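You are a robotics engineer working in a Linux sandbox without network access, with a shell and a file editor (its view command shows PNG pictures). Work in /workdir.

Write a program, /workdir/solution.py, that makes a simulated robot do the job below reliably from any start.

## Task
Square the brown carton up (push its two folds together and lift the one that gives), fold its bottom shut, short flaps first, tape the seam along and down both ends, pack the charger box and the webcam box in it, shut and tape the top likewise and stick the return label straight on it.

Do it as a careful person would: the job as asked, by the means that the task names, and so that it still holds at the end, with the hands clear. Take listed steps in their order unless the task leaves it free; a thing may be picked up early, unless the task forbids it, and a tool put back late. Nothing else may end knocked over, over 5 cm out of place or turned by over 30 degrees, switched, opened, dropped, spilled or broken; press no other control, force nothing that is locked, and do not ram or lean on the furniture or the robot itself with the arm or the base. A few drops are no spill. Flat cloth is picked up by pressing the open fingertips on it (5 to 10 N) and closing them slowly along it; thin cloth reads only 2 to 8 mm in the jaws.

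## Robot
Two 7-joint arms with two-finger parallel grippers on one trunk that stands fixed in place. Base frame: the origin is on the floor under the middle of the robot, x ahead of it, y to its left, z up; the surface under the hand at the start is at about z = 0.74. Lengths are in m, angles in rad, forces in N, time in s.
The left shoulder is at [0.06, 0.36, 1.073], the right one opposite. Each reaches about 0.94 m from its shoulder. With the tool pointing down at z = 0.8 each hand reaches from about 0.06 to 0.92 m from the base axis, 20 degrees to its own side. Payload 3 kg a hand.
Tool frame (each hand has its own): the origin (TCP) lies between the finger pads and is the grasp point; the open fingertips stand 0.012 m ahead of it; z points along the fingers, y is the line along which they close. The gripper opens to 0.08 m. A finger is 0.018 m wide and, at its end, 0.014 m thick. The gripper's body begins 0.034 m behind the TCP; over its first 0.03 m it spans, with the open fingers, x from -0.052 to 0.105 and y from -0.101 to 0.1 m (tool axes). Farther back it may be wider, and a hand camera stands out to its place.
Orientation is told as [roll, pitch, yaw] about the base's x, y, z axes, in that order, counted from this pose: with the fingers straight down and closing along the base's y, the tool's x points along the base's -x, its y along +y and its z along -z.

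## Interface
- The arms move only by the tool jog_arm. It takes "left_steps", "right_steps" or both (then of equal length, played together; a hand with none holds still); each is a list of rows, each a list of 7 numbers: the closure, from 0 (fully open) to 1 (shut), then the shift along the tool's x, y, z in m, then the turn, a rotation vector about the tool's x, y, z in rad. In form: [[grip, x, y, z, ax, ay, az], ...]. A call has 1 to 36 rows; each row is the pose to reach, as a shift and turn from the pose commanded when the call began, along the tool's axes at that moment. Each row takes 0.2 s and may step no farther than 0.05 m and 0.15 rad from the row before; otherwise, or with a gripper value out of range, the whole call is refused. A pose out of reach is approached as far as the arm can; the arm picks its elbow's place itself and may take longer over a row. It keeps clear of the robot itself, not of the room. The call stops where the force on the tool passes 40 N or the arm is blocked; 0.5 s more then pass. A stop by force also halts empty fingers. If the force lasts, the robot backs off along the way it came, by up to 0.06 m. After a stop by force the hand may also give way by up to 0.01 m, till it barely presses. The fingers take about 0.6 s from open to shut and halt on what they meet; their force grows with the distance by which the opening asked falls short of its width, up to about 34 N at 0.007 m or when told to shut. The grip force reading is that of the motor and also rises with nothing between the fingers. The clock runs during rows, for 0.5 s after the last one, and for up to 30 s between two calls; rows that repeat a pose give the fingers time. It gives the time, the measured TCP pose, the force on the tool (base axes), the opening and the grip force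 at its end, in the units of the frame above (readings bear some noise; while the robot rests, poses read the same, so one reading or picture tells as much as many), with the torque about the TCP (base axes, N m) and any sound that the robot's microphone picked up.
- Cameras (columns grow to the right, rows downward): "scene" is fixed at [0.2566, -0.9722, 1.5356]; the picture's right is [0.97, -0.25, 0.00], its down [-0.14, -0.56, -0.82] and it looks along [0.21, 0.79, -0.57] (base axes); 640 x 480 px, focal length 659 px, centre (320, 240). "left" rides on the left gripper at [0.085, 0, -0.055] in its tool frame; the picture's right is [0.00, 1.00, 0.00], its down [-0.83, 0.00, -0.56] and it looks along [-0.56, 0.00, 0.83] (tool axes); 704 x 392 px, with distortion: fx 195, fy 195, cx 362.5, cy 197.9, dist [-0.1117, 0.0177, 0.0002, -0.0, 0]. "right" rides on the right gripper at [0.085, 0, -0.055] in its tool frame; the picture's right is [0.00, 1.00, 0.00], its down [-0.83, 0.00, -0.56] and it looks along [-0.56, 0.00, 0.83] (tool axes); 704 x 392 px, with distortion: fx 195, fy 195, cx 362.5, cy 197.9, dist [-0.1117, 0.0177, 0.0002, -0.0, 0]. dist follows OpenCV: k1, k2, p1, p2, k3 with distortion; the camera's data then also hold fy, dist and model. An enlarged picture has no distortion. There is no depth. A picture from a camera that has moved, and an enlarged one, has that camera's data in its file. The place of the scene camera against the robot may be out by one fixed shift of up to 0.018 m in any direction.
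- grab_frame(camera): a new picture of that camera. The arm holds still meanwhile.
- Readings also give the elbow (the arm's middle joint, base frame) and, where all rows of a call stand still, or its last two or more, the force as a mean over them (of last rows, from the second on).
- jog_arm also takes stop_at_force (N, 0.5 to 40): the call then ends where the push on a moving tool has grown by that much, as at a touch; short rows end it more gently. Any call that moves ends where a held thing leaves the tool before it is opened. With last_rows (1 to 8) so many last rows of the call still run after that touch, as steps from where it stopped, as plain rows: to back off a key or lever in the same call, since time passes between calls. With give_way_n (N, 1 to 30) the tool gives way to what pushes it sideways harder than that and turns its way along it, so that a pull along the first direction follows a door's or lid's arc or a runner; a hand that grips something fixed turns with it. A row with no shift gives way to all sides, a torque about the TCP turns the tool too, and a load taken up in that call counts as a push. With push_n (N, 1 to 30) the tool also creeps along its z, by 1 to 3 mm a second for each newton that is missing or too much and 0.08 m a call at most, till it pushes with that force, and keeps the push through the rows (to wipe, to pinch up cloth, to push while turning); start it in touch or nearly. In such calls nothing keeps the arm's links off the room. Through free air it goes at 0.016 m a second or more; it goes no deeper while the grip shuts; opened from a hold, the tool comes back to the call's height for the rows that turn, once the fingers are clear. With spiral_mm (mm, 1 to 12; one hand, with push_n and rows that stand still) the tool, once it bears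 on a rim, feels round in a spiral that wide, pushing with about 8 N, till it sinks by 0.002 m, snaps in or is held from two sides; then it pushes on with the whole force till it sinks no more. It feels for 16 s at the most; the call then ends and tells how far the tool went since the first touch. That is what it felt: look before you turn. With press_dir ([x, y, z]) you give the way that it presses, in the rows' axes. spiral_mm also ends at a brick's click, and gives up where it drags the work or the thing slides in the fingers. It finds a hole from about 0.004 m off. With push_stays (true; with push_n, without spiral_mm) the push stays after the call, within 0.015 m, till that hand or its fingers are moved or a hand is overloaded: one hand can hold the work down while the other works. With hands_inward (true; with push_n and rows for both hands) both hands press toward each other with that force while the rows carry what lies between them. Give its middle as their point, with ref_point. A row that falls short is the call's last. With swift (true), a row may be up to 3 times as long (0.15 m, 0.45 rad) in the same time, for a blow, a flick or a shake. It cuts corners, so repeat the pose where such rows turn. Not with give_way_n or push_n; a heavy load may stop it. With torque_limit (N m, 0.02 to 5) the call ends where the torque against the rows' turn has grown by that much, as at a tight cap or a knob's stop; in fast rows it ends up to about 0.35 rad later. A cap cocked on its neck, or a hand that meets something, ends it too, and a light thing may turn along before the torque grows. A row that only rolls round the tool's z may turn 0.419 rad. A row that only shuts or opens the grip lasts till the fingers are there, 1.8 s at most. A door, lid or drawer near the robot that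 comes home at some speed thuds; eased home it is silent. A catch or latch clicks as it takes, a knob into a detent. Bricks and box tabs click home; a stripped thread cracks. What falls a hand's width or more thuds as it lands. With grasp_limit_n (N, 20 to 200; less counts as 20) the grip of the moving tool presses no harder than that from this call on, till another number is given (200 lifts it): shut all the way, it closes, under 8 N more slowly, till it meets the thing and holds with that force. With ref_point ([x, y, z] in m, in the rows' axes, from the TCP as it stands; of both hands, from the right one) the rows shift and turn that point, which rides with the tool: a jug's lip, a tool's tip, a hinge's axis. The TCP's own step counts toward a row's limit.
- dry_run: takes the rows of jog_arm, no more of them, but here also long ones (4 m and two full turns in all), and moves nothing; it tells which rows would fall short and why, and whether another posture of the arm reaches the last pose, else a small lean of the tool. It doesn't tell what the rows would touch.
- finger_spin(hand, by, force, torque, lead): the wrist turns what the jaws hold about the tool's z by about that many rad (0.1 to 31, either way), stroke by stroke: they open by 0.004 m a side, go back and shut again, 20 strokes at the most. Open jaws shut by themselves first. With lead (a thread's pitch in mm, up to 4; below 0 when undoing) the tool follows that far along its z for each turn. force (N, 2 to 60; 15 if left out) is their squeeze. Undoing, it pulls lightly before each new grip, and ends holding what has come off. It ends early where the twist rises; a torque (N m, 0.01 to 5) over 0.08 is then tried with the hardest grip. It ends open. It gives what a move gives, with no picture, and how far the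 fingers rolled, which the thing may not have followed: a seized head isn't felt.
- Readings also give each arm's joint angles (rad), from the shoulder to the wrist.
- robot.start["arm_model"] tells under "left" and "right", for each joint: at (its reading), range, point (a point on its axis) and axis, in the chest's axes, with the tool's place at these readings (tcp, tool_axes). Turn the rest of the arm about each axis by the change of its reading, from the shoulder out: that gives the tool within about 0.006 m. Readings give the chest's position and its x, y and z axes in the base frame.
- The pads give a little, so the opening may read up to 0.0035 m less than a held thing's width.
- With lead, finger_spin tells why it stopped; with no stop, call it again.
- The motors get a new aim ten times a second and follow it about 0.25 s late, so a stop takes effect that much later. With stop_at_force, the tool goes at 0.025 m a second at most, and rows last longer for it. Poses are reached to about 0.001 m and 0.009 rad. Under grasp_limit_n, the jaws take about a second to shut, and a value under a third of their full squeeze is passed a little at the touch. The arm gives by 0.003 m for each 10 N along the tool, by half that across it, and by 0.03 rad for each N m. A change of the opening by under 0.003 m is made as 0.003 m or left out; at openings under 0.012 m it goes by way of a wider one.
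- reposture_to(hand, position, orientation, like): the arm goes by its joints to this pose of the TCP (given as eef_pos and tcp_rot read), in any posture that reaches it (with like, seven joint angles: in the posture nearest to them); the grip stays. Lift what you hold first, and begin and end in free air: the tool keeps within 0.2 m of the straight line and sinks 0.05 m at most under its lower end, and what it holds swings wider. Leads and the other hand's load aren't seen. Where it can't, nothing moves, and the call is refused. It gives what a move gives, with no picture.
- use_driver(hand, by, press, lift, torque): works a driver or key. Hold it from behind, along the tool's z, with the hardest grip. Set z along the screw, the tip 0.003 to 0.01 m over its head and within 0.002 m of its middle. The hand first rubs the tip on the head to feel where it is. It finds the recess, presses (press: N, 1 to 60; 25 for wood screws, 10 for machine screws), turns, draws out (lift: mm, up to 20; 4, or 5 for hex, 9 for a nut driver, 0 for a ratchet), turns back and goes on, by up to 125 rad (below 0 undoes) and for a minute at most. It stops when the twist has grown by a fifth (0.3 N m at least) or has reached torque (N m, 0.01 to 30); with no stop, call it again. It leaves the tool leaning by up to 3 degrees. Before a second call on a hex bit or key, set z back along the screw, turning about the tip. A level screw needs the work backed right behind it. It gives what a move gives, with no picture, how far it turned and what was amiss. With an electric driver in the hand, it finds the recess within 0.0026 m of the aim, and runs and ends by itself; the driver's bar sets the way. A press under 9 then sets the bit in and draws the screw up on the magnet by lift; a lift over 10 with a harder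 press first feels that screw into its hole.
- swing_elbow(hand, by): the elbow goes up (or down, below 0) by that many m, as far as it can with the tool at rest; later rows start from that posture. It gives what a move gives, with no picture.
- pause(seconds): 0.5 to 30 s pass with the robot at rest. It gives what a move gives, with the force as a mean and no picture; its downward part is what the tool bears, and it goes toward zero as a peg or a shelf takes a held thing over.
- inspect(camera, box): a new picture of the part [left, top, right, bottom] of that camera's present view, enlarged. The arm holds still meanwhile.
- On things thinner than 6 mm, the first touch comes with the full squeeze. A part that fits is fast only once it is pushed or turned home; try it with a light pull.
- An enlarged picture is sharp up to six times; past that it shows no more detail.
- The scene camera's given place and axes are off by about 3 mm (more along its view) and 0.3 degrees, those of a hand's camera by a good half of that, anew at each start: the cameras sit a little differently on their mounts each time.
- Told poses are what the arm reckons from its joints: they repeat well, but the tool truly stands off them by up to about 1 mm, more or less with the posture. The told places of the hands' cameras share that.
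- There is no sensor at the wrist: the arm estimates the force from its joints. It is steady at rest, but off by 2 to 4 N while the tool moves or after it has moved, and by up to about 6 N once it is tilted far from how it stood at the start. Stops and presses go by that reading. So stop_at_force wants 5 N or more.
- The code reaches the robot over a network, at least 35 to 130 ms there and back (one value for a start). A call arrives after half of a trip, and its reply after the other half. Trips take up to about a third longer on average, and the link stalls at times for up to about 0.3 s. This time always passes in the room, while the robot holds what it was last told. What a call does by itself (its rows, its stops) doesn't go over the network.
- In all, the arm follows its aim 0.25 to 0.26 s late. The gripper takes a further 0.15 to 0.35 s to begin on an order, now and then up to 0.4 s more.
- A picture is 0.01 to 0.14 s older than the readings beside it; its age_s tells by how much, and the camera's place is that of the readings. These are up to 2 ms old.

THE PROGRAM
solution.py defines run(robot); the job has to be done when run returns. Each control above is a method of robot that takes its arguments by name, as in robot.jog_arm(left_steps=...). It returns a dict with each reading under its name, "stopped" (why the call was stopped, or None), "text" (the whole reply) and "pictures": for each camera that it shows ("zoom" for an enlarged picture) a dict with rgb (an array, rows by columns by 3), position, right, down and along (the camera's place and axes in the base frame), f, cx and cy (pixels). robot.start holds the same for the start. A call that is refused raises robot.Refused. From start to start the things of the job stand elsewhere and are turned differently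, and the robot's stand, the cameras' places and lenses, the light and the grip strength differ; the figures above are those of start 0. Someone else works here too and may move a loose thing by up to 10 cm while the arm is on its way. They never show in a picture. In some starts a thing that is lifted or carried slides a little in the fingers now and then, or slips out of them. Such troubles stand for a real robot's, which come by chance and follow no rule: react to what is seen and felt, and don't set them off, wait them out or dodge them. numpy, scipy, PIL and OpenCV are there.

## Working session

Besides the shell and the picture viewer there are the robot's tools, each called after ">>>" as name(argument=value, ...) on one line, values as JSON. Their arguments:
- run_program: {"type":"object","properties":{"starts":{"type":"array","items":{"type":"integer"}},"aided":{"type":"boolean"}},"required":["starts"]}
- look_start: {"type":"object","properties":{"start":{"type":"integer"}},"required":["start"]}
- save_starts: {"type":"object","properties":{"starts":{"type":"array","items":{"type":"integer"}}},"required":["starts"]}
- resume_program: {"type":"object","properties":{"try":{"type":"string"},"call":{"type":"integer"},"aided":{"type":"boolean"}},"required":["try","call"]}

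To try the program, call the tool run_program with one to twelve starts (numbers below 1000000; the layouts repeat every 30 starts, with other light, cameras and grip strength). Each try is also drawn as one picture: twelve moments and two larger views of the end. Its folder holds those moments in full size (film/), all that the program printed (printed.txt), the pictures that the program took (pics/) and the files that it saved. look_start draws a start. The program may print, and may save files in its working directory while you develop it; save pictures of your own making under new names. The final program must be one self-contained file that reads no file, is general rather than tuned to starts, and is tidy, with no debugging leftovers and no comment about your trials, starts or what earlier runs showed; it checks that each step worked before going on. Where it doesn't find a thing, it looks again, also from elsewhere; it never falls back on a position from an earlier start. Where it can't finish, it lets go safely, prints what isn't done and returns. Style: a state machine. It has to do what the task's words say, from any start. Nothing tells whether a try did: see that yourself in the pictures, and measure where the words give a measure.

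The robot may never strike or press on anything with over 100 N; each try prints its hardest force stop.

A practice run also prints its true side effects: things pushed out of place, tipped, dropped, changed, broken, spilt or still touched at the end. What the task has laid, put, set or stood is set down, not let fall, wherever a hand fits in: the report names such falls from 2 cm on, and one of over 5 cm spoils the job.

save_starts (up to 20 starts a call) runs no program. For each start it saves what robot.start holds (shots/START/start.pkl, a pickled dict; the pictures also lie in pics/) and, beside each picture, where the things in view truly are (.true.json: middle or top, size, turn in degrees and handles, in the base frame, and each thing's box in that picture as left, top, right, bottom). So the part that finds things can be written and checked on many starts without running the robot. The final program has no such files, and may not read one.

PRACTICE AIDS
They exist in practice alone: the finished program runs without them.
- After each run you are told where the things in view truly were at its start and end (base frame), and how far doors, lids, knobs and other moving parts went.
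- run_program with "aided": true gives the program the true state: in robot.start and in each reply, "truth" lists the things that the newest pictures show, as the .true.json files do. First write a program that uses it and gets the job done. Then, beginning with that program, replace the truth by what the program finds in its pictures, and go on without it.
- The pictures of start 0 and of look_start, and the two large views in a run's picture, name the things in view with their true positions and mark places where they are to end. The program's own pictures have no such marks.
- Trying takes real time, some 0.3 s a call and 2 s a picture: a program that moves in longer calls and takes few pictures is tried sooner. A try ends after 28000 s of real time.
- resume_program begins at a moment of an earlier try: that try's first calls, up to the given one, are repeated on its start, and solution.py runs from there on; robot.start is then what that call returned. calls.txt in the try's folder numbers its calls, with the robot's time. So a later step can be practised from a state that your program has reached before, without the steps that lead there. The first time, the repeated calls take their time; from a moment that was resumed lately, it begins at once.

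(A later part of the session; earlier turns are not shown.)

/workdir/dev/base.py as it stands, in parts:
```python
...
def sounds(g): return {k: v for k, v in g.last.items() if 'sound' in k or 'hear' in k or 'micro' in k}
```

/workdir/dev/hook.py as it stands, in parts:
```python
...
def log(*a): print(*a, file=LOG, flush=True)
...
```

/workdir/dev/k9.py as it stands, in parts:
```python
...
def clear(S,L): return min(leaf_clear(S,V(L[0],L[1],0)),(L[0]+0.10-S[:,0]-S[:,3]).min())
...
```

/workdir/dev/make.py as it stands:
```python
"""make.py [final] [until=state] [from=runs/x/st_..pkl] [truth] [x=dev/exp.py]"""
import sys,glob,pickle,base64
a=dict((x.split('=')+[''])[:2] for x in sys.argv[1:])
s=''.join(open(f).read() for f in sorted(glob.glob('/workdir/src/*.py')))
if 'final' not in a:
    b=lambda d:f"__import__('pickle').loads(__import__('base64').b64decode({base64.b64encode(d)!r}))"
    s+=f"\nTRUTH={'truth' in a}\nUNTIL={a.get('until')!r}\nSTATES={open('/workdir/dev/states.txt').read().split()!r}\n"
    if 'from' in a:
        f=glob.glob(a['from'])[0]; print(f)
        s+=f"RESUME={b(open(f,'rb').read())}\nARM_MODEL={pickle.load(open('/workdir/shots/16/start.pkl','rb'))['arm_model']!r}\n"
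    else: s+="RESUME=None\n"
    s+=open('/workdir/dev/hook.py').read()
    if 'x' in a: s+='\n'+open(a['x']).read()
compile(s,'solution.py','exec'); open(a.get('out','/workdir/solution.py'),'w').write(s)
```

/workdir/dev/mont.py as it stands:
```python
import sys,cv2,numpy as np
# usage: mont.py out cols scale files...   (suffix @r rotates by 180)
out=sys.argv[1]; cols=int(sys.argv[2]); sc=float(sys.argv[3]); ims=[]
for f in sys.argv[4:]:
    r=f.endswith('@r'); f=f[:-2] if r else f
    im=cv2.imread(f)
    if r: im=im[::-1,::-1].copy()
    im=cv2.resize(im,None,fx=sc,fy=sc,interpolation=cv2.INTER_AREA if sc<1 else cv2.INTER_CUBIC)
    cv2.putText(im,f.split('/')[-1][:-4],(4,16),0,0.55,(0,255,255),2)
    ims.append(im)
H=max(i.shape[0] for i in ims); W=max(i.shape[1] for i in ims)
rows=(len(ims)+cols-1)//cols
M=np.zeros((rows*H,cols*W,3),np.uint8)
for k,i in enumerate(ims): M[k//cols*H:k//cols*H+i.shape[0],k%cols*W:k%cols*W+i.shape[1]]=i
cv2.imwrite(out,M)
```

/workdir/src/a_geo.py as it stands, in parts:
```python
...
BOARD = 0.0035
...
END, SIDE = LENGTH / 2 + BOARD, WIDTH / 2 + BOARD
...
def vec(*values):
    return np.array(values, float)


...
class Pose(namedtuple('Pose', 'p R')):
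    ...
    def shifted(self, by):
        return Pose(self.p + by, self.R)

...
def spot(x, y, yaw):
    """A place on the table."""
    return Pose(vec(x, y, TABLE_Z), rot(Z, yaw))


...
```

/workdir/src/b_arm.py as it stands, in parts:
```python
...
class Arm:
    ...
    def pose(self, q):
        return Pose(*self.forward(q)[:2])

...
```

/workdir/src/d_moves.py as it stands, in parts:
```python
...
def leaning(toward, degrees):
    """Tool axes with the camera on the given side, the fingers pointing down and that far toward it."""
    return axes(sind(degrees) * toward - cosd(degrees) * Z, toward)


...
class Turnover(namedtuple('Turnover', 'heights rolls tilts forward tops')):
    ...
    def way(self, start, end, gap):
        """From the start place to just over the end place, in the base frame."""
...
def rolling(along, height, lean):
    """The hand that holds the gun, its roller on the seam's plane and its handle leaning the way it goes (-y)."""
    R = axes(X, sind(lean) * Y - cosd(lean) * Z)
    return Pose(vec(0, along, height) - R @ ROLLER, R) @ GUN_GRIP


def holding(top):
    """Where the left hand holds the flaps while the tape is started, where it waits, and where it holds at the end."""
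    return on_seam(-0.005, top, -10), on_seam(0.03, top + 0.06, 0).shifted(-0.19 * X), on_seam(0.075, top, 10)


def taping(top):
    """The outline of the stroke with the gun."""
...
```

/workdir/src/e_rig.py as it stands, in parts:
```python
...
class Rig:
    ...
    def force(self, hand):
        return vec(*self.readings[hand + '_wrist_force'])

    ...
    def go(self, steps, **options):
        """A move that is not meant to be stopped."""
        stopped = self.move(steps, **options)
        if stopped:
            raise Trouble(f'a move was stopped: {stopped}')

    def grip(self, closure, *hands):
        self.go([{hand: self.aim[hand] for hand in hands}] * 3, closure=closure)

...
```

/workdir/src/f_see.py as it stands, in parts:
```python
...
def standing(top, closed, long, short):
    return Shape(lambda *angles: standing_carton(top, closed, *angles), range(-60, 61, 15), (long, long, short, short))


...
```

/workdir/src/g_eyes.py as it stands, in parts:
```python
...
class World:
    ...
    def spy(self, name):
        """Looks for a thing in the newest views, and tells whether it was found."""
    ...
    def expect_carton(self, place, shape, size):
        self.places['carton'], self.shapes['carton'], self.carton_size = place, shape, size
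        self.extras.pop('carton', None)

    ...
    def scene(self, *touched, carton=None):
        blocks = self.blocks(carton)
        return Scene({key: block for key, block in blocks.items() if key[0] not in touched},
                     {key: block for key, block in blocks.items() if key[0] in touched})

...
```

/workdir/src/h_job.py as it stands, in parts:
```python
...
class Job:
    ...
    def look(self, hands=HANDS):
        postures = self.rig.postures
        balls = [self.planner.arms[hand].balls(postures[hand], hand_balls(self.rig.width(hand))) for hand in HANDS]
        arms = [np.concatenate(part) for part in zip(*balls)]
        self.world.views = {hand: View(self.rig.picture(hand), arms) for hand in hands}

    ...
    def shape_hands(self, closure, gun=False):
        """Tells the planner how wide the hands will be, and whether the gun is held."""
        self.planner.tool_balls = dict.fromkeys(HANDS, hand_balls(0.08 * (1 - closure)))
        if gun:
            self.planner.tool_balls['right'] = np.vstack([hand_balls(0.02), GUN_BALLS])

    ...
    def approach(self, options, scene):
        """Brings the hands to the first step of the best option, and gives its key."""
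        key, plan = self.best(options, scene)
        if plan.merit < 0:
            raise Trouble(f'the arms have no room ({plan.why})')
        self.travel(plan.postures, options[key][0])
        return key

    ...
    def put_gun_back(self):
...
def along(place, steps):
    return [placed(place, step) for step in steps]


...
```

View /workdir/runs/040_start16/film.png

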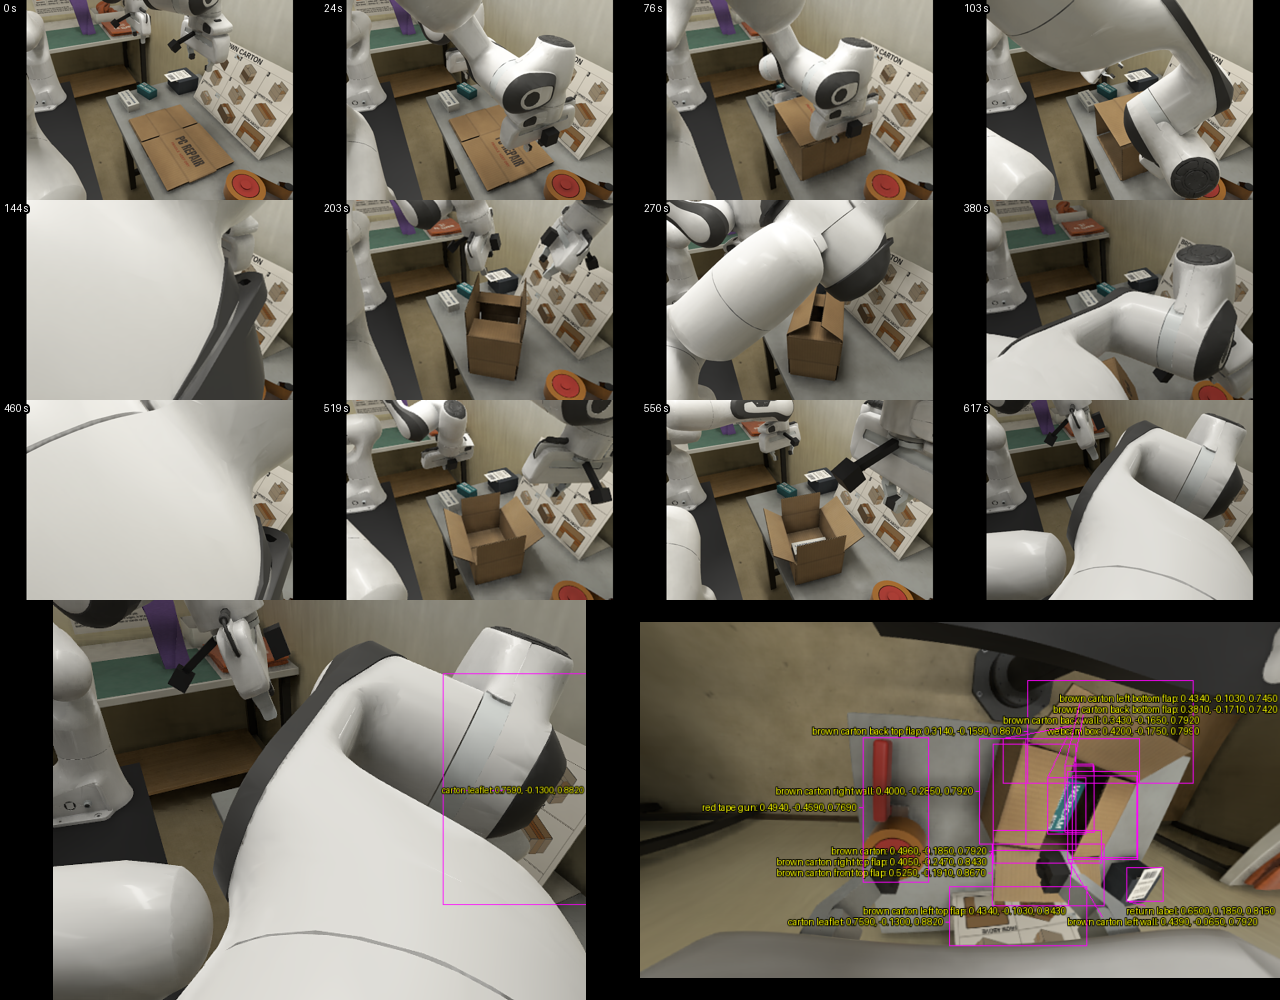

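```bash
cd /workdir; d=runs/040_start16; sed -n '/\[146\]/,/\[185\]/p' $d/log.txt | cut -c1-160; ls $d | head -80 | tr '\n' ' '; python dev/mont.py tmp/m.png 1 1 $d/spy_147_car.jpg $d/spy_209_car.jpg $d/spy_113_car.jpg
```

```text
  [146] truth mid [ 0.447 -0.18   0.866] front ([0.384, -0.136, 0.866], -125.0, 90) bbf=53 bw=90 fbf=53 ftf=0 lbf=87 ltf=0 lw=90 rbf=91 rtf=-0 rw=90
  [147] spy carton True m=0.91 [ 0.451 -0.182] -37.1 ex=[53. 53. 88. 87.] moved [7. 1.] -2.4
  [148] jog L FL[-0.9, -1.2, -0.8] FR[1.5, 3.1, -8.8] w 0.0519 0.0219  
  [149] jog L FL[2.1, 0.2, 11.1] FR[1.4, 3.2, -8.7] w 0.051 0.0219  
  [150] jog R FL[2.8, -0.7, 10.5] FR[0.4, 3.3, -8.0] w 0.0512 0.0219  
  [151] jog R FL[2.5, -0.3, 10.9] FR[3.2, 4.2, -7.1] w 0.0512 0.0219  
  [152] jog R FL[2.3, -0.6, 11.1] FR[3.5, 4.3, -8.9] w 0.0512 0.0219  
  [153] jog R FL[2.5, -0.5, 10.9] FR[2.0, 6.2, -9.0] w 0.0512 0.0219  
  [154] jog R FL[2.3, -0.7, 11.1] FR[2.4, 5.7, -8.6] w 0.0512 0.0219  
  [155] jog R FL[2.0, -0.4, 11.2] FR[3.4, 5.2, -7.9] w 0.0512 0.0219 rip 
  [156] jog R FL[2.0, -0.7, 11.3] FR[2.7, 7.8, -8.8] w 0.0512 0.0221 rip 
  [157] jog R FL[2.1, -0.8, 11.2] FR[2.7, 6.8, -5.5] w 0.0512 0.0221 rip 
  [158] jog R FL[2.6, -0.2, 11.0] FR[1.6, 2.9, -6.4] w 0.0512 0.0219 rip 
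  [159] jog R FL[2.3, 0.1, 11.2] FR[4.1, 5.5, -6.3] w 0.0512 0.0219  
  [160] jog R FL[2.8, -0.9, 10.7] FR[6.7, 11.8, 8.1] w 0.0512 0.0237  
  [161] jog L FL[0.2, -1.4, 1.4] FR[1.9, 4.1, -8.0] w 0.0519 0.0219  
  [162] jog R FL[0.3, 0.1, 0.5] FR[2.8, 3.6, -7.8] w 0.0519 0.0219  
  [163] jog R FL[-0.2, -1.2, -0.2] FR[1.2, 3.8, -9.6] w 0.0519 0.0219  
  [164] jog R FL[1.1, 0.1, 0.1] FR[2.3, 4.8, -5.3] w 0.0519 0.0219  
  [165] jog R FL[1.7, -0.6, -1.8] FR[1.5, 4.7, -7.6] w 0.0519 0.0219  
  [166] jog R FL[0.4, -1.1, -0.9] FR[1.6, 4.4, -8.3] w 0.0519 0.0219  
  [167] jog L FL[0.9, -0.8, -0.3] FR[1.0, 4.1, -7.7] w 0.0519 0.0219  
  [168] jog L FL[1.8, -0.4, -1.4] FR[1.5, 3.0, -8.4] w 0.0519 0.0219  
  [169] jog R FL[1.2, 0.0, -1.8] FR[2.4, 4.5, -7.8] w 0.0519 0.0219  
  [170] jog R FL[1.3, -0.5, -1.4] FR[1.7, 3.7, -8.4] w 0.0519 0.0219  
  [171] jog R FL[1.2, -0.7, -1.6] FR[1.3, 3.8, -9.2] w 0.0519 0.0219 snap 
  [172] jog R FL[1.3, -0.5, -1.6] FR[0.8, 3.6, -10.2] w 0.0519 0.0219  
  [173] jog R FL[1.2, -0.5, -1.6] FR[1.0, 4.5, -8.1] w 0.0519 0.0219  
  [174] jog R FL[1.5, -0.6, -1.8] FR[0.1, 3.5, -8.3] w 0.0519 0.0219  
  [175] jog R FL[1.3, -0.6, -1.5] FR[1.1, 3.3, -8.9] w 0.0519 0.0219  
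  [176] jog R FL[1.6, -0.6, -1.2] FR[1.3, 1.9, -9.1] w 0.0519 0.0219  
  [177] jog R FL[0.0, -0.6, -1.7] FR[0.4, 3.5, -9.4] w 0.0519 0.0219  
  [178] jog R FL[-0.7, -0.4, -0.8] FR[1.7, 2.3, -8.4] w 0.0519 0.0219  
  [179] jog R FL[-0.8, 0.2, 0.2] FR[1.4, 3.9, -9.0] w 0.0519 0.0219  
  [180] jog R FL[-0.5, 0.0, 1.0] FR[-0.3, 3.7, -9.2] w 0.0519 0.0219  
  [181] jog L FL[2.0, -1.5, -2.4] FR[-0.2, 3.7, -9.0] w 0.0519 0.0219  
[181] == put_gun_back t=335.9
  plan 0 0.72 right own arm
  route 1.00 ['left', 'right']
  [182] rep left FL[0.8, -1.1, -1.3] FR[1.5, 3.0, -8.5] w 0.0519 0.0219  
  [183] rep left FL[3.3, -0.6, -1.3] FR[0.4, 3.8, -9.1] w 0.0519 0.0219  
  [184] rep left FL[2.8, 0.2, 0.1] FR[0.6, 3.7, -8.9] w 0.0519 0.0219  
  [185] rep left FL[1.7, -1.3, -0.9] FR[0.5, 3.6, -8.9] w 0.0519 0.0219  
calls.txt film film.png log.txt look_007.pkl look_020.pkl look_050.pkl look_059.pkl look_080.pkl look_096.pkl look_112.pkl look_129.pkl look_146.pkl look_208.pkl look_218.pkl look_245.pkl look_254.pkl look_276.pkl look_293.pkl look_311.pkl look_329.pkl pics printed.txt solution.py spy_021_car.jpg spy_051_car.jpg spy_060_car.jpg spy_081_car.jpg spy_097_car.jpg spy_113_car.jpg spy_129_tap.jpg spy_147_car.jpg spy_209_car.jpg spy_219_car.jpg spy_246_car.jpg spy_255_car.jpg spy_277_car.jpg spy_293_cha.jpg spy_311_web.jpg spy_330_car.jpg st_000_survey.pkl st_008_make_room.pkl st_008_square.pkl st_038_stand_up.pkl st_070_carry.pkl st_086_fold_short.pkl st_102_fold_long.pkl st_117_take_gun.pkl st_134_tape.pkl st_181_put_gun_back.pkl st_196_turn_over.pkl st_231_carry.pkl st_260_spread.pkl st_281_pack.pkl st_303_pack.pkl st_321_fold_short.pkl st_335_fold_long.pkl 
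```

View /workdir/tmp/m.png

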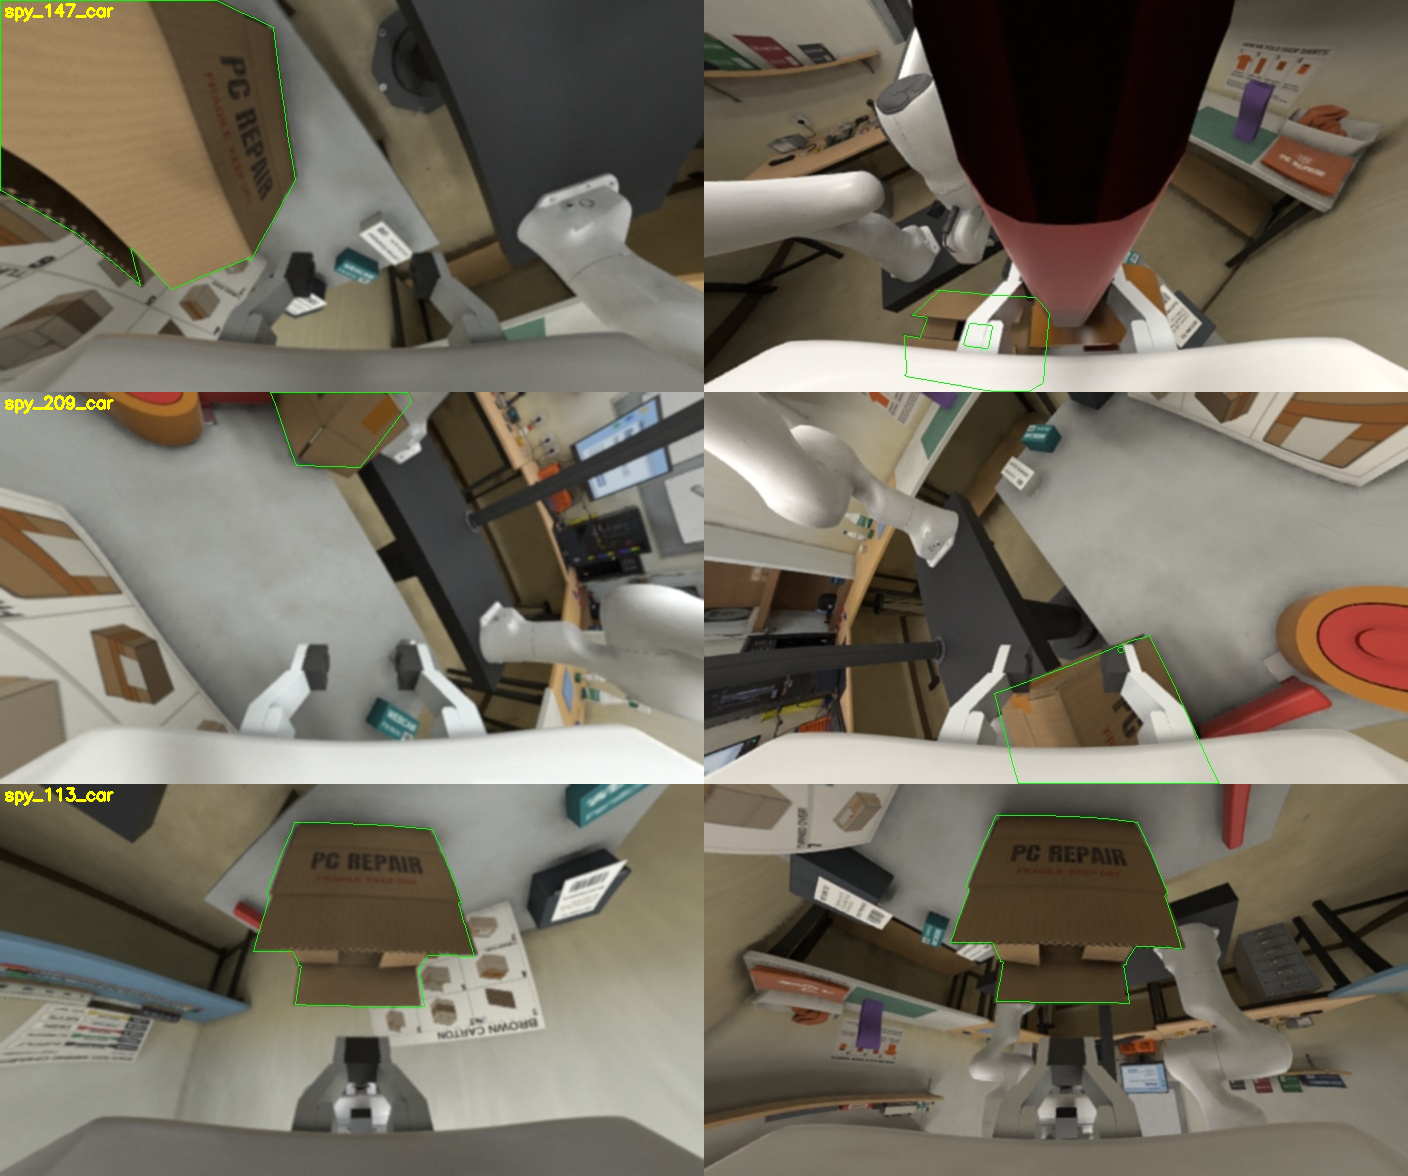

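```bash
cd /workdir; cat dev/tp.py; cat dev/e9.py dev/e12.py| cut -c1-260; sed -n 1,32p dev/e3.py | cut -c1-220; cat runs/033_start16/printed.txt | cut -c1-200 | head -70
```

```text
def gunpose(roller,t,beta,ug=0.04,dl=0):
    b=math.radians(beta); u=-(math.cos(b)*Z+math.sin(b)*t); tz=np.cross(t,Z); w=-tz; v=np.cross(w,u)
    p=roller-(0.233-ug)*u+0.034*v
    return p,frame(tz*cosd(dl)+u*sind(dl),x=-u)
def pickgun(g,h,yaw,dl=0,ug=0.04):
    u=rot(Z,yaw)@X; R=frame(-Z*cosd(dl)+u*sind(dl),x=-u); p=h+ug*u
    g.move(right=[(p-0.15*R[:,2],R,0.3),(p-0.05*R[:,2],)])
    g.move(right=(p,),step=0.02)
    g.move(right=(None,None,1.0))
    g.move(right=(p+0.03*Z,),step=0.01)
    g.move(right=(p+0.25*Z,))
def tst(g,tag,pic=None):
    hd=g.last.get('heard')
    if pic: g.snap(pic,f'{g.n:03d}_{tag}')
    T=things(g.last); f=T.get('front',{})
    print(f"[{g.n}] {tag} {f.get('centre')} {f.get('yaw')} R{g.last['right_wrist_force']} L{g.last['left_wrist_force']}",hd or '')
def repost(g,h,p,R,like):
    rep=g.take(g.r.reposture_to(hand=h,position=[float(x) for x in p],orientation=[float(x) for x in Rot.from_matrix(R@DOWN).as_euler('xyz')],like=[float(x) for x in like]))
    g.cmd[h]=g.pose(h) if rep['stopped'] else (p,R)
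    if rep['stopped']: print('STOPPED repost',rep['stopped'])
def longs2(g,c,a,H,wait=10):
    f=np.cross(a,Z)
    def w(lat,z,lean=30):
        o={}
        for h,s in (('left',-1),('right',1)):
            R=frame(-s*f*sind(lean)-Z*cosd(lean),x=s*f); t=c+s*lat*f; t[2]=H+z
            o[h]=(tip(t+0.008*R[:,0],R),R,1.0)
        return o
    g.move(left=(g.cmd['left'][0]+0.05*a+0.03*Z,),right=(g.cmd['right'][0]-0.05*a+0.03*Z,))
    up=w(0.15,0.12); g.move(left=(c-0.1*f+0.14*a+(H+0.16-c[2])*Z,*up['left'][1:]),right=[(c+0.05*f-0.16*a+(H+0.16-c[2])*Z,rot(Z,60)@DOWN),(c+0.1*f-0.12*a+(H+0.16-c[2])*Z,*up['right'][1:])])
    g.move(**seq([up,w(0.15,0.04)])); print(qs(g)); state(g,'l0')
    g.move(**seq([w(0.13,0.04),w(0.11,0.048)]),step=0.008); state(g,'l1')
    arc=lambda p:(lambda s:w(0.075-s*sind(p)+TH*cosd(p),s*cosd(p)+TH*sind(p)))(np.interp(p,[0,90],[0.058,0.04]))
    for ps in ((-15,0,10,20),(30,45,60),(75,90)):
        g.move(**seq([arc(p) for p in ps]),step=0.008); state(g,f'l{ps[-1]}',ps[-1]==90)
    g.take(g.r.pause(seconds=wait))
    g.move(**seq([w(0.05,0.03),w(0.08,0.09)]),step=0.012); state(g,'l_free')
def run(robot):
    g=Rig(robot); g.snap('scene')
    c,a=box2(g); print(c,a)
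    pack(g,c,a,'webcam box',(0.095,0.05,0.04),(0.14,0.11,0.095,0.09,0.086,0.083,0.08),10,10,0.011)
    g.move(right=[(V(0.40,-0.33,1.02),rot(Z,-30)@DOWN,0.0)],left=(c+0.12*a+0.22*Z,))
    shorts(g,c,a,0.842)
    c,a=box2(g); print(c,a)
    longs2(g,c,a,0.8455)
    g.move(right=(V(0.45,-0.42,1.05),rot(Z,60)@DOWN))
    c,a=box2(g); print(c,a)
    hold(g,c,a,0.8455,0.02)
    g.show()
def lab(g,tag,pic=True):
    t=things(g.last).get('return label',{})
    if pic: zoom_at(g,'scene',g.cmd['left'][0]+V(0.03,0,0),0.25,tag)
    t=things(g.last).get('return label',{})
    print(g.n,tag,t.get('centre'),t.get('yaw'),t.get('tilt'),t.get('foot_top_z'),g.last['left_width'],g.last['left_wrist_force'],g.last.get('heard'))
def run(robot):
    g=Rig(robot); g.scene=g.snap('scene')
    g.move(right=(V(0.3,-0.5,1.0),DOWN))
    lb=V(0.65,0.185,0.815); d=X; ph=32
    z=d*cosd(ph)-Z*sind(ph); R=frame(z,x=Y)
    tp=lb-0.057*d+0.016*d; p=tip(tp,R)
    g.move(left=[(p-0.06*d+0.1*Z,R,0.6),(p-0.04*d,)]); print(qs(g)); lab(g,'pre')
    g.move(left=(p,),step=0.01); lab(g,'in'); g.snap('left','inL')
    g.move(left=(None,None,1.0),hold=3); lab(g,'shut'); g.snap('left','shutL')
    g.move(left=(p+0.01*Z-0.005*d,),step=0.004); lab(g,'up1')
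    g.move(left=(p+0.03*Z-0.02*d,),step=0.004); lab(g,'up3')
    g.move(left=(p+0.08*Z-0.06*d,),step=0.008); lab(g,'up8'); g.snap('left','upL')
    g.move(left=(p+0.15*Z-0.1*d,),step=0.008); lab(g,'up15'); g.snap('left','up15L')
def gunpose(roller,t,beta,ug=0.04,flip=False,dl=0):
    b=math.radians(beta); u=-(math.cos(b)*Z+math.sin(b)*t); tz=np.cross(t,Z); w=-tz; v=np.cross(w,u)
    p=roller-(0.233-ug)*u+0.034*v
    return p,frame(tz*math.cos(math.radians(dl))+u*math.sin(math.radians(dl)),x=u if flip else -u)
def run(robot):
    g = Rig(robot)
    def st(tag,pic=False):
        if pic: g.snap('scene',f'{g.n:03d}_{tag}')
        T=things(g.last); p,R=g.pose('right'); s=f'[{g.n}] {tag} w={g.last["right_width"]} g={g.last["right_grip_force"]} F={g.last["right_wrist_force"]} T={g.last["right_wrist_torque"]}'
        if 'red tape gun' in T:
            t=T['red tape gun']; s+=f" c={np.round(R.T@(t['centre']-p),3)} h={np.round(R.T@(t['handles'][0]-p),3)}"
        print(s,[ (k,v) for k,v in T.items() if 'tape' in k and 'gun' not in k], [l for l in g.last['text'].split('\n') if 'sound' in l or 'hear' in l])
    R=rot(Z,2)@DOWN; p=V(0.411,-0.446,0.769)+0.04*rot(Z,2)@X
    g.move(right=[(p+0.15*Z,R,0.3),(p+0.05*Z,)])
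    g.snap('right','pre')
    g.move(right=(p,),step=0.02); st('down')
    g.move(right=(None,None,1.0)); st('grip')
    g.move(right=(p+0.04*Z,),step=0.01); st('lift',True)
    g.snap('right','held')
    g.move(right=(p+0.25*Z,)); st('lift2')
    t=rot(Z,150)@Y; c=V(0.47,-0.14,0.753+0.0125)
    g.move(right=gunpose(c+0.12*Z,t,0),turn=0.1); st('upright',True); g.show()
    g.move(left=[(V(0.42,0.03,0.9),DOWN,1.0),(V(0.42,0.03,0.78),)])
    g.move(left=(V(0.42,0.03,0.75),),stop_at_force=12)
    g.move(right=gunpose(c+0.015*Z,t,20),turn=0.1); st('over',True)
    for k in range(10):
        g.move(right=gunpose(c+(0.006-0.002*k)*Z,t,20),hold=1); st(f'press{k}')
        if g.force('right')[2]>6: break
    c=c+(0.006-0.002*k)*Z
    for k in range(1,6):
        g.move(right=gunpose(c+0.02*k*t,t,20),step=0.005); st(f'pull{k}',k==5)
    g.show()
L[-0.22 -1.03  0.95  2.81  0.83  1.23  1.11] R[-0.4  -0.59  0.18  2.71  0.24  0.78 -0.43]
L[-0.22 -1.03  0.95  2.81  0.83  1.23  1.11] R[0.24 0.76 0.26 1.08 0.93 2.05 1.21]
[10] above [0.516, -0.162, 0.792] -120.0 R[2.6, 3.5, -6.0] L[0.4, 0.9, -0.4] 
[13] hold: [0.515, -0.161, 0.793] y-120.0 t89 bbf=89 btf=90 bw=90 fbf=89 ftf=90 lbf=90 ltf=90 lw=90 rtf=90 rw=90 | FL[-0.6, -0.2, 14.2] FR[-0.1, 3.7, -8.1]
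L[-1.27 -0.96  2.02  1.87  1.03  1.03  1.34] R[0.23 0.76 0.26 1.09 0.94 2.05 1.21]
!! 14 the right wrist leant on something, up to 11 N
L[-1.27 -0.96  2.02  1.87  1.03  1.03  1.34] R[0.28 0.96 0.22 1.12 0.83 1.94 1.09]
[15] pre [0.515, -0.161, 0.793] -120.0 R[1.3, 3.5, -8.0] L[-0.3, 0.0, 13.1] 
[16] preR [0.515, -0.161, 0.793] -120.0 R[1.3, 3.5, -8.0] L[-0.3, 0.0, 13.1] 
[17] press0.1300 [0.515, -0.161, 0.793] -120.0 R[0.7, 2.6, -8.3] L[-1.0, -0.5, 13.5] 
[18] press0.1285 [0.515, -0.161, 0.793] -120.0 R[0.4, 4.4, -7.2] L[-0.6, -0.4, 13.4] 
[19] press0.1270 [0.515, -0.161, 0.793] -120.0 R[1.8, 2.5, -8.2] L[-0.9, -0.3, 13.5] 
[20] press0.1255 [0.515, -0.161, 0.793] -120.0 R[2.1, 3.1, -7.9] L[-0.6, -0.2, 13.2] 
[21] press0.1240 [0.515, -0.161, 0.793] -120.0 R[2.6, 4.7, -6.9] L[-0.9, -0.4, 13.1] 
[22] press0.1225 [0.515, -0.161, 0.793] -120.0 R[3.1, 5.6, -6.6] L[-0.7, -0.4, 13.2] 
[23] press0.1210 [0.515, -0.161, 0.793] -120.0 R[2.2, 5.9, -7.0] L[-0.6, -0.6, 13.2] 
[24] press0.1195 [0.515, -0.161, 0.793] -120.0 R[3.0, 5.4, -7.0] L[-0.7, -0.3, 13.3] 
[25] press0.1180 [0.515, -0.161, 0.793] -120.0 R[4.0, 6.5, -6.5] L[-0.9, -0.6, 13.0] rip
[26] 0.11800000000000001,-0.04,-10 [0.515, -0.161, 0.793] -120.0 R[3.7, 8.2, -7.3] L[-0.7, -0.7, 12.4] snap, rip
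[27] 0.11800000000000001,-0.025,-10 [0.515, -0.161, 0.793] -120.0 R[3.8, 8.2, -7.6] L[-0.9, -0.7, 13.0] 
[28] 0.11800000000000001,-0.01,-10 [0.515, -0.161, 0.793] -120.0 R[4.0, 7.9, -6.9] L[-0.9, -0.5, 13.1] rip
[29] 0.11800000000000001,0,-10 [0.515, -0.161, 0.793] -120.0 R[2.4, 7.7, -6.7] L[-0.5, -0.8, 12.7] 
[30] 0.115,0.008,-10 [0.515, -0.161, 0.793] -120.0 R[1.7, 3.5, -8.6] L[-0.6, -0.6, 12.7] rip
[31] 0.11,0.0115,-10 [0.515, -0.161, 0.793] -120.0 R[1.5, 3.6, -7.2] L[-0.6, -0.1, 12.8] 
[32] 0.1,0.011,-10 [0.515, -0.161, 0.793] -120.0 R[1.3, 4.0, -6.4] L[-0.6, -0.3, 12.8] 
[33] 0.08,0.0105,-10 [0.515, -0.161, 0.793] -120.0 R[1.6, 1.9, -7.2] L[-0.7, -0.5, 12.5] 
[34] half: [0.515, -0.161, 0.793] y-120.0 t90 btf=90 bw=90 ftf=90 ltf=90 lw=90 rtf=90 rw=90 | FL[-0.7, -0.5, 12.5] FR[1.6, 1.9, -7.2]
[36] leftoff: [0.516, -0.162, 0.792] y-120.0 t89 btf=90 bw=90 ftf=90 ltf=90 lw=90 rtf=90 rw=90 | FL[-0.3, -1.6, -0.7] FR[1.0, 2.2, -5.2]
[37] 0.06,0.01,-10 [0.516, -0.162, 0.792] -120.0 R[2.6, 2.6, -6.1] L[0.0, -1.0, -0.9] rip
[38] 0.03,0.0095,0 [0.516, -0.162, 0.792] -120.0 R[1.5, 4.6, -2.6] L[-1.2, -1.1, -0.8] rip, rip
[39] 0.0,0.009,10 [0.515, -0.162, 0.792] -120.0 R[2.3, 3.8, -2.8] L[-1.3, -1.2, -0.6] rip
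[40] -0.04,0.008,25 [0.515, -0.162, 0.792] -120.0 R[0.4, 5.8, -2.2] L[-0.2, -0.5, -0.9] rip, rip, rip
[41] -0.08,0.007,35 [0.515, -0.162, 0.792] -120.0 R[1.5, 3.1, -2.0] L[-0.4, -0.5, -0.9] rip, rip
[44] hold: [0.515, -0.161, 0.792] y-120.0 t89 btf=90 bw=90 ftf=90 ltf=90 lw=90 rtf=90 rw=90 | FL[-5.3, 2.0, 18.5] FR[0.8, 3.6, -2.0]
[45] -0.105,0.007,48 [0.515, -0.162, 0.792] -120.0 R[1.9, 5.4, -4.2] L[-6.5, 3.2, 19.5] rip
[46] -0.116,0.006,50 [0.515, -0.162, 0.792] -120.0 R[1.7, 4.5, -8.5] L[-6.7, 2.9, 20.1] 
[47] -0.123,0.001,50 [0.515, -0.162, 0.792] -120.0 R[1.8, 4.7, -7.8] L[-6.8, 2.6, 19.7] 
[48] -0.122,-0.006,50 [0.515, -0.162, 0.792] -120.0 R[0.8, 0.4, -7.8] L[-6.8, 2.5, 19.4] 
[49] -0.117,-0.012,50 [0.515, -0.162, 0.792] -120.0 R[-2.2, -0.3, -8.0] L[-6.6, 2.7, 19.5] rip
[50] -0.116,-0.02,50 [0.516, -0.162, 0.792] -120.0 R[-1.2, -1.7, -6.9] L[-6.4, 2.8, 19.4] rip
[51] -0.116,-0.03,50 [0.516, -0.162, 0.792] -120.0 R[-1.2, 0.3, -8.7] L[-6.4, 3.0, 19.1] 
[52] -0.116,-0.04,50 [0.516, -0.162, 0.792] -120.0 R[-2.0, -0.1, -5.9] L[-5.9, 2.9, 18.3] rip
[53] -0.116,-0.05,50 [0.516, -0.162, 0.792] -120.0 R[-2.1, -0.6, -7.1] L[-6.4, 2.8, 18.7] snap, rip
[54] -0.116,-0.06,50 [0.516, -0.162, 0.792] -120.0 R[-1.7, 0.1, -8.5] L[-6.0, 2.8, 19.1] 
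[55] -0.117,-0.06,44 [0.516, -0.162, 0.792] -120.0 R[-0.5, -0.1, -8.3] L[-6.1, 2.5, 18.8] snap
[56] -0.118,-0.06,41 [0.516, -0.161, 0.792] -120.0 R[-1.6, -2.0, -8.0] L[-6.5, 3.2, 18.9] 
[57] -0.118,-0.06,38 [0.516, -0.161, 0.792] -120.0 R[-4.0, -5.9, -4.4] L[-5.7, 2.9, 19.4] 
[58] off [0.516, -0.161, 0.792] -120.0 R[0.7, 3.6, -8.3] L[-5.3, 2.9, 18.6] 
L[-1.36 -0.87  2.05  1.96  0.97  0.96  1.24] R[-0.28 -0.16 -0.09  2.3   0.38  2.3  -0.2 ]
[65] end: [0.516, -0.161, 0.792] y-120.0 t89 btf=90 bw=90 ftf=90 ltf=90 lw=90 rtf=90 rw=90 | FL[-0.1, -1.4, -1.4] FR[-0.6, 1.0, 1.5] ('red tape gun', [0.506, -0.426, 0.769], 3.0, 0)
[67] endleft [0.516, -0.161, 0.792] -120.0 R[-1.0, 1.2, 0.8] L[-0.4, -2.4, -0.7] 
[69] endright [0.516, -0.161, 0.792] -120.0 R[0.3, 1.6, 0.5] L[-0.7, -0.4, -0.5] 
```

```bash
cd /workdir; cat > dev/x_tape.py <<'E'
def experiment(self):
    rig, top = self.rig, self.crease + BOARD
    self.shape_hands(0.35, gun=True)
    self.approach({0: along(self.world.places['carton'], taping(top))}, self.world.scene('carton'))
    rig.grip(0.35, 'left')
    place = spot(0.447,-0.18,-35)
    first, aside, last = (place @ pose for pose in holding(top))
    free=[None]
    def roll(*way, **options):
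        rig.sounds.clear()
        rig.go([{'right': place @ rolling(s, top + up, lean)} for s, up, lean in way], **options)
        f=rig.force('right')@place.R
        if free[0] is None: free[0]=f
        log('@',np.round(way[-1],4),np.round(f-free[0],1),*rig.sounds)
    def hold(pose):
        rig.go([{'left': pose.shifted(0.08 * Z)}, {'left': pose.shifted(0.05 * Z)}])
        rig.go({'left': pose.shifted(-0.005 * Z)}, stride=0.006)
    hold(first)
    roll((0.145, 0.0, -10), (0.14, -0.04, -10), stride=0.02)
    s = 0.128
    while not rig.sounds and s > 0.108:
        s -= 0.001
        roll((s, -0.04, -10), stride=0.005)
    s -= 0.002
    for z in np.arange(-0.037,0.001,0.003): roll((s,z,-10))
    for p in ((s-0.001,0.003,-10),(s-0.002,0.006,-10),(s-0.002,0.009,-10),(s-0.002,0.016,-10),(0.102,0.016,-10)): roll(p,stride=0.004)
    z=0.015
    while not rig.sounds and z>0.006:
        z-=0.0005; roll((0.102,z,-10))
    z-=0.0005
    for s in np.arange(0.099,0.07,-0.003): roll((s,z,-10))
    rig.go([{'left': first.shifted(0.04 * Z)}, {'left': aside}])
    for s in np.arange(0.069,-0.0901,-0.003):
        lean=np.interp(s,(-0.09,0.07),(40,-10)); roll((s,z-0.003*(lean+10)/50,lean))
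    hold(last)
    z-=0.003
    for s in np.arange(-0.093,-0.1141,-0.003):
        lean=np.interp(s,(-0.114,-0.09),(50,40)); roll((s,z,lean))
    for p in ((-0.118,z,50),(-0.123,0.001,50),(-0.125,-0.008,50)): roll(p,stride=0.004)
    s=-0.125
    while not rig.sounds and s<-0.11:
        s+=0.001; roll((s,-0.008,50))
    s+=0.001
    for z in np.arange(-0.011,-0.0441,-0.003): roll((s,z,50))
    for lean in range(49,37,-1):
        roll((s,-0.044,lean))
        if 'snap' in rig.sounds: break
    roll((-0.16, -0.04, 44), stride=0.005)
    roll((-0.2, 0.1, 30), stride=0.02)
    rig.go({'left': last.shifted(0.1 * Z)})
    self.world.expect_carton(place, standing(self.crease, self.upright, (90, 1), (90, 1)), (SIDE, END, top))
    self.put_gun_back()
    self.approach({0:[{'left':place@Pose(vec(0.0,0.2,0.36),leaning(-Y,20)),'right':place@Pose(vec(0.0,-0.2,0.36),leaning(Y,20))}]},self.world.scene())
    self.look(); self.world.spy('carton')
E
python dev/make.py truth from='runs/040_start16/st_134_tape.pkl' x=dev/x_tape.py; tail -4 runs/040_start16/calls.txt | cut -c1-400
```

```text
runs/040_start16/st_134_tape.pkl
333 611.4 s pause
334 613.0 s jog_arm
335 614.8 s jog_arm
336 616.8 s reposture_to
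```

>>> resume_program(try="runs/040_start16", call=134, aided=true)

```text
start 16: the program ran to its end; ended at 445 s after 185 calls; force stops 0; side effects: none; picture: runs/041_start16/film.png
truly, at the start (base frame, m): brown carton middle [0.47, -0.055, 0.742], turned -90.0 degrees; charger box middle [0.385, 0.165, 0.758], turned -86.0 degrees; brown carton inside top [0.425, -0.055, 0.818], turned -90.0 degrees; webcam box middle [0.491, 0.202, 0.76], turned 108.0 degrees; return label middle [0.65, 0.185, 0.815], turned -90.0 degrees; carton leaflet middle [0.759, -0.13, 0.882], turned -90.0 degrees; brown carton back top flap middle [0.559, -0.205, 0.751], turned to 0.0 degrees (shut 90.0, open 0.0); brown carton front top flap middle [0.559, -0.055, 0.742], turned to 0.0 degrees (shut 90.0, open 0.0); brown carton back wall middle [0.47, -0.205, 0.751], turned to 178.0 degrees (shut 90.0, open 0.0); brown carton left top flap middle [0.555, -0.02, 0.748], turned to 0.0 degrees (shut 90.0, open 0.0); label feeder middle [0.676, 0.185, 0.777], turned -90.0 degrees; brown carton right top flap middle [0.555, -0.24, 0.744], turned to -0.0 degrees (shut 90.0, open 0.0); brown carton left wall middle [0.47, -0.02, 0.748], turned to 2.0 degrees (shut 90.0, open 0.0); brown carton right wall middle [0.47, -0.24, 0.744], turned to 2.0 degrees (shut 90.0, open 0.0); brown carton back bottom flap middle [0.381, -0.205, 0.751], turned to 0.0 degrees (shut 90.0, open 0.0); brown carton front bottom flap middle [0.381, -0.055, 0.742], turned to 0.0 degrees (shut 90.0, open 0.0)
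truly, at the end (base frame, m): brown carton middle [0.384, -0.136, 0.866], turned -125.0 degrees; charger box middle [0.385, 0.165, 0.758], turned -86.0 degrees; brown carton inside top [0.447, -0.18, 0.911], turned -125.0 degrees; webcam box middle [0.491, 0.202, 0.76], turned 108.0 degrees; return label middle [0.65, 0.185, 0.815], turned -90.0 degrees; brown carton right bottom flap middle [0.404, -0.24, 0.912], turned to 91.1 degrees (shut 90.0, open 0.0); brown carton left bottom flap middle [0.49, -0.12, 0.913], turned to 90.8 degrees (shut 90.0, open 0.0); brown carton right wall middle [0.382, -0.272, 0.866], turned to 89.7 degrees (shut 90.0, open 0.0); brown carton left wall middle [0.512, -0.089, 0.866], turned to 89.7 degrees (shut 90.0, open 0.0); brown carton back bottom flap middle [0.478, -0.203, 0.917], turned to 90.4 degrees (shut 90.0, open 0.0); brown carton front bottom flap middle [0.416, -0.158, 0.917], turned to 90.4 degrees (shut 90.0, open 0.0); brown carton back wall middle [0.51, -0.225, 0.866], turned to 90.3 degrees (shut 90.0, open 0.0); brown carton left top flap middle [0.512, -0.089, 0.782], turned to 0.0 degrees (shut 90.0, open 0.0); brown carton right top flap middle [0.382, -0.272, 0.782], turned to -0.0 degrees (shut 90.0, open 0.0); carton leaflet middle [0.759, -0.13, 0.882], turned -90.0 degrees; brown carton back top flap middle [0.509, -0.224, 0.778], turned to 1.4 degrees (shut 90.0, open 0.0)
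truly, parts that move: brown carton back top flap turns from 90 (shut) to 0 (open) degrees: 0 at the start, 0 to 2 on the way, 1.4 at the end; brown carton front top flap turns from 90 (shut) to 0 (open) degrees: 0 at the start, -0.6 to 0.9 on the way, 0 at the end; brown carton back wall turns from 90 (shut) to 0 (open) degrees: 178 at the start, 45.8 to 178 on the way, 90.3 at the end; brown carton left top flap turns from 90 (shut) to 0 (open) degrees: 0 at the start, 0 to 0 on the way, 0 at the end; brown carton right top flap turns from 90 (shut) to 0 (open) degrees: -0 at the start, -0 to -0 on the way, -0 at the end; brown carton left wall turns from 90 (shut) to 0 (open) degrees: 2 at the start, 2 to 134.2 on the way, 89.7 at the end; brown carton right wall turns from 90 (shut) to 0 (open) degrees: 2 at the start, 2 to 134.2 on the way, 89.7 at the end; brown carton back bottom flap turns from 90 (shut) to 0 (open) degrees: 0 at the start, -2.7 to 90.5 on the way, 90.4 at the end
end 319 put_gun_back 169s
```

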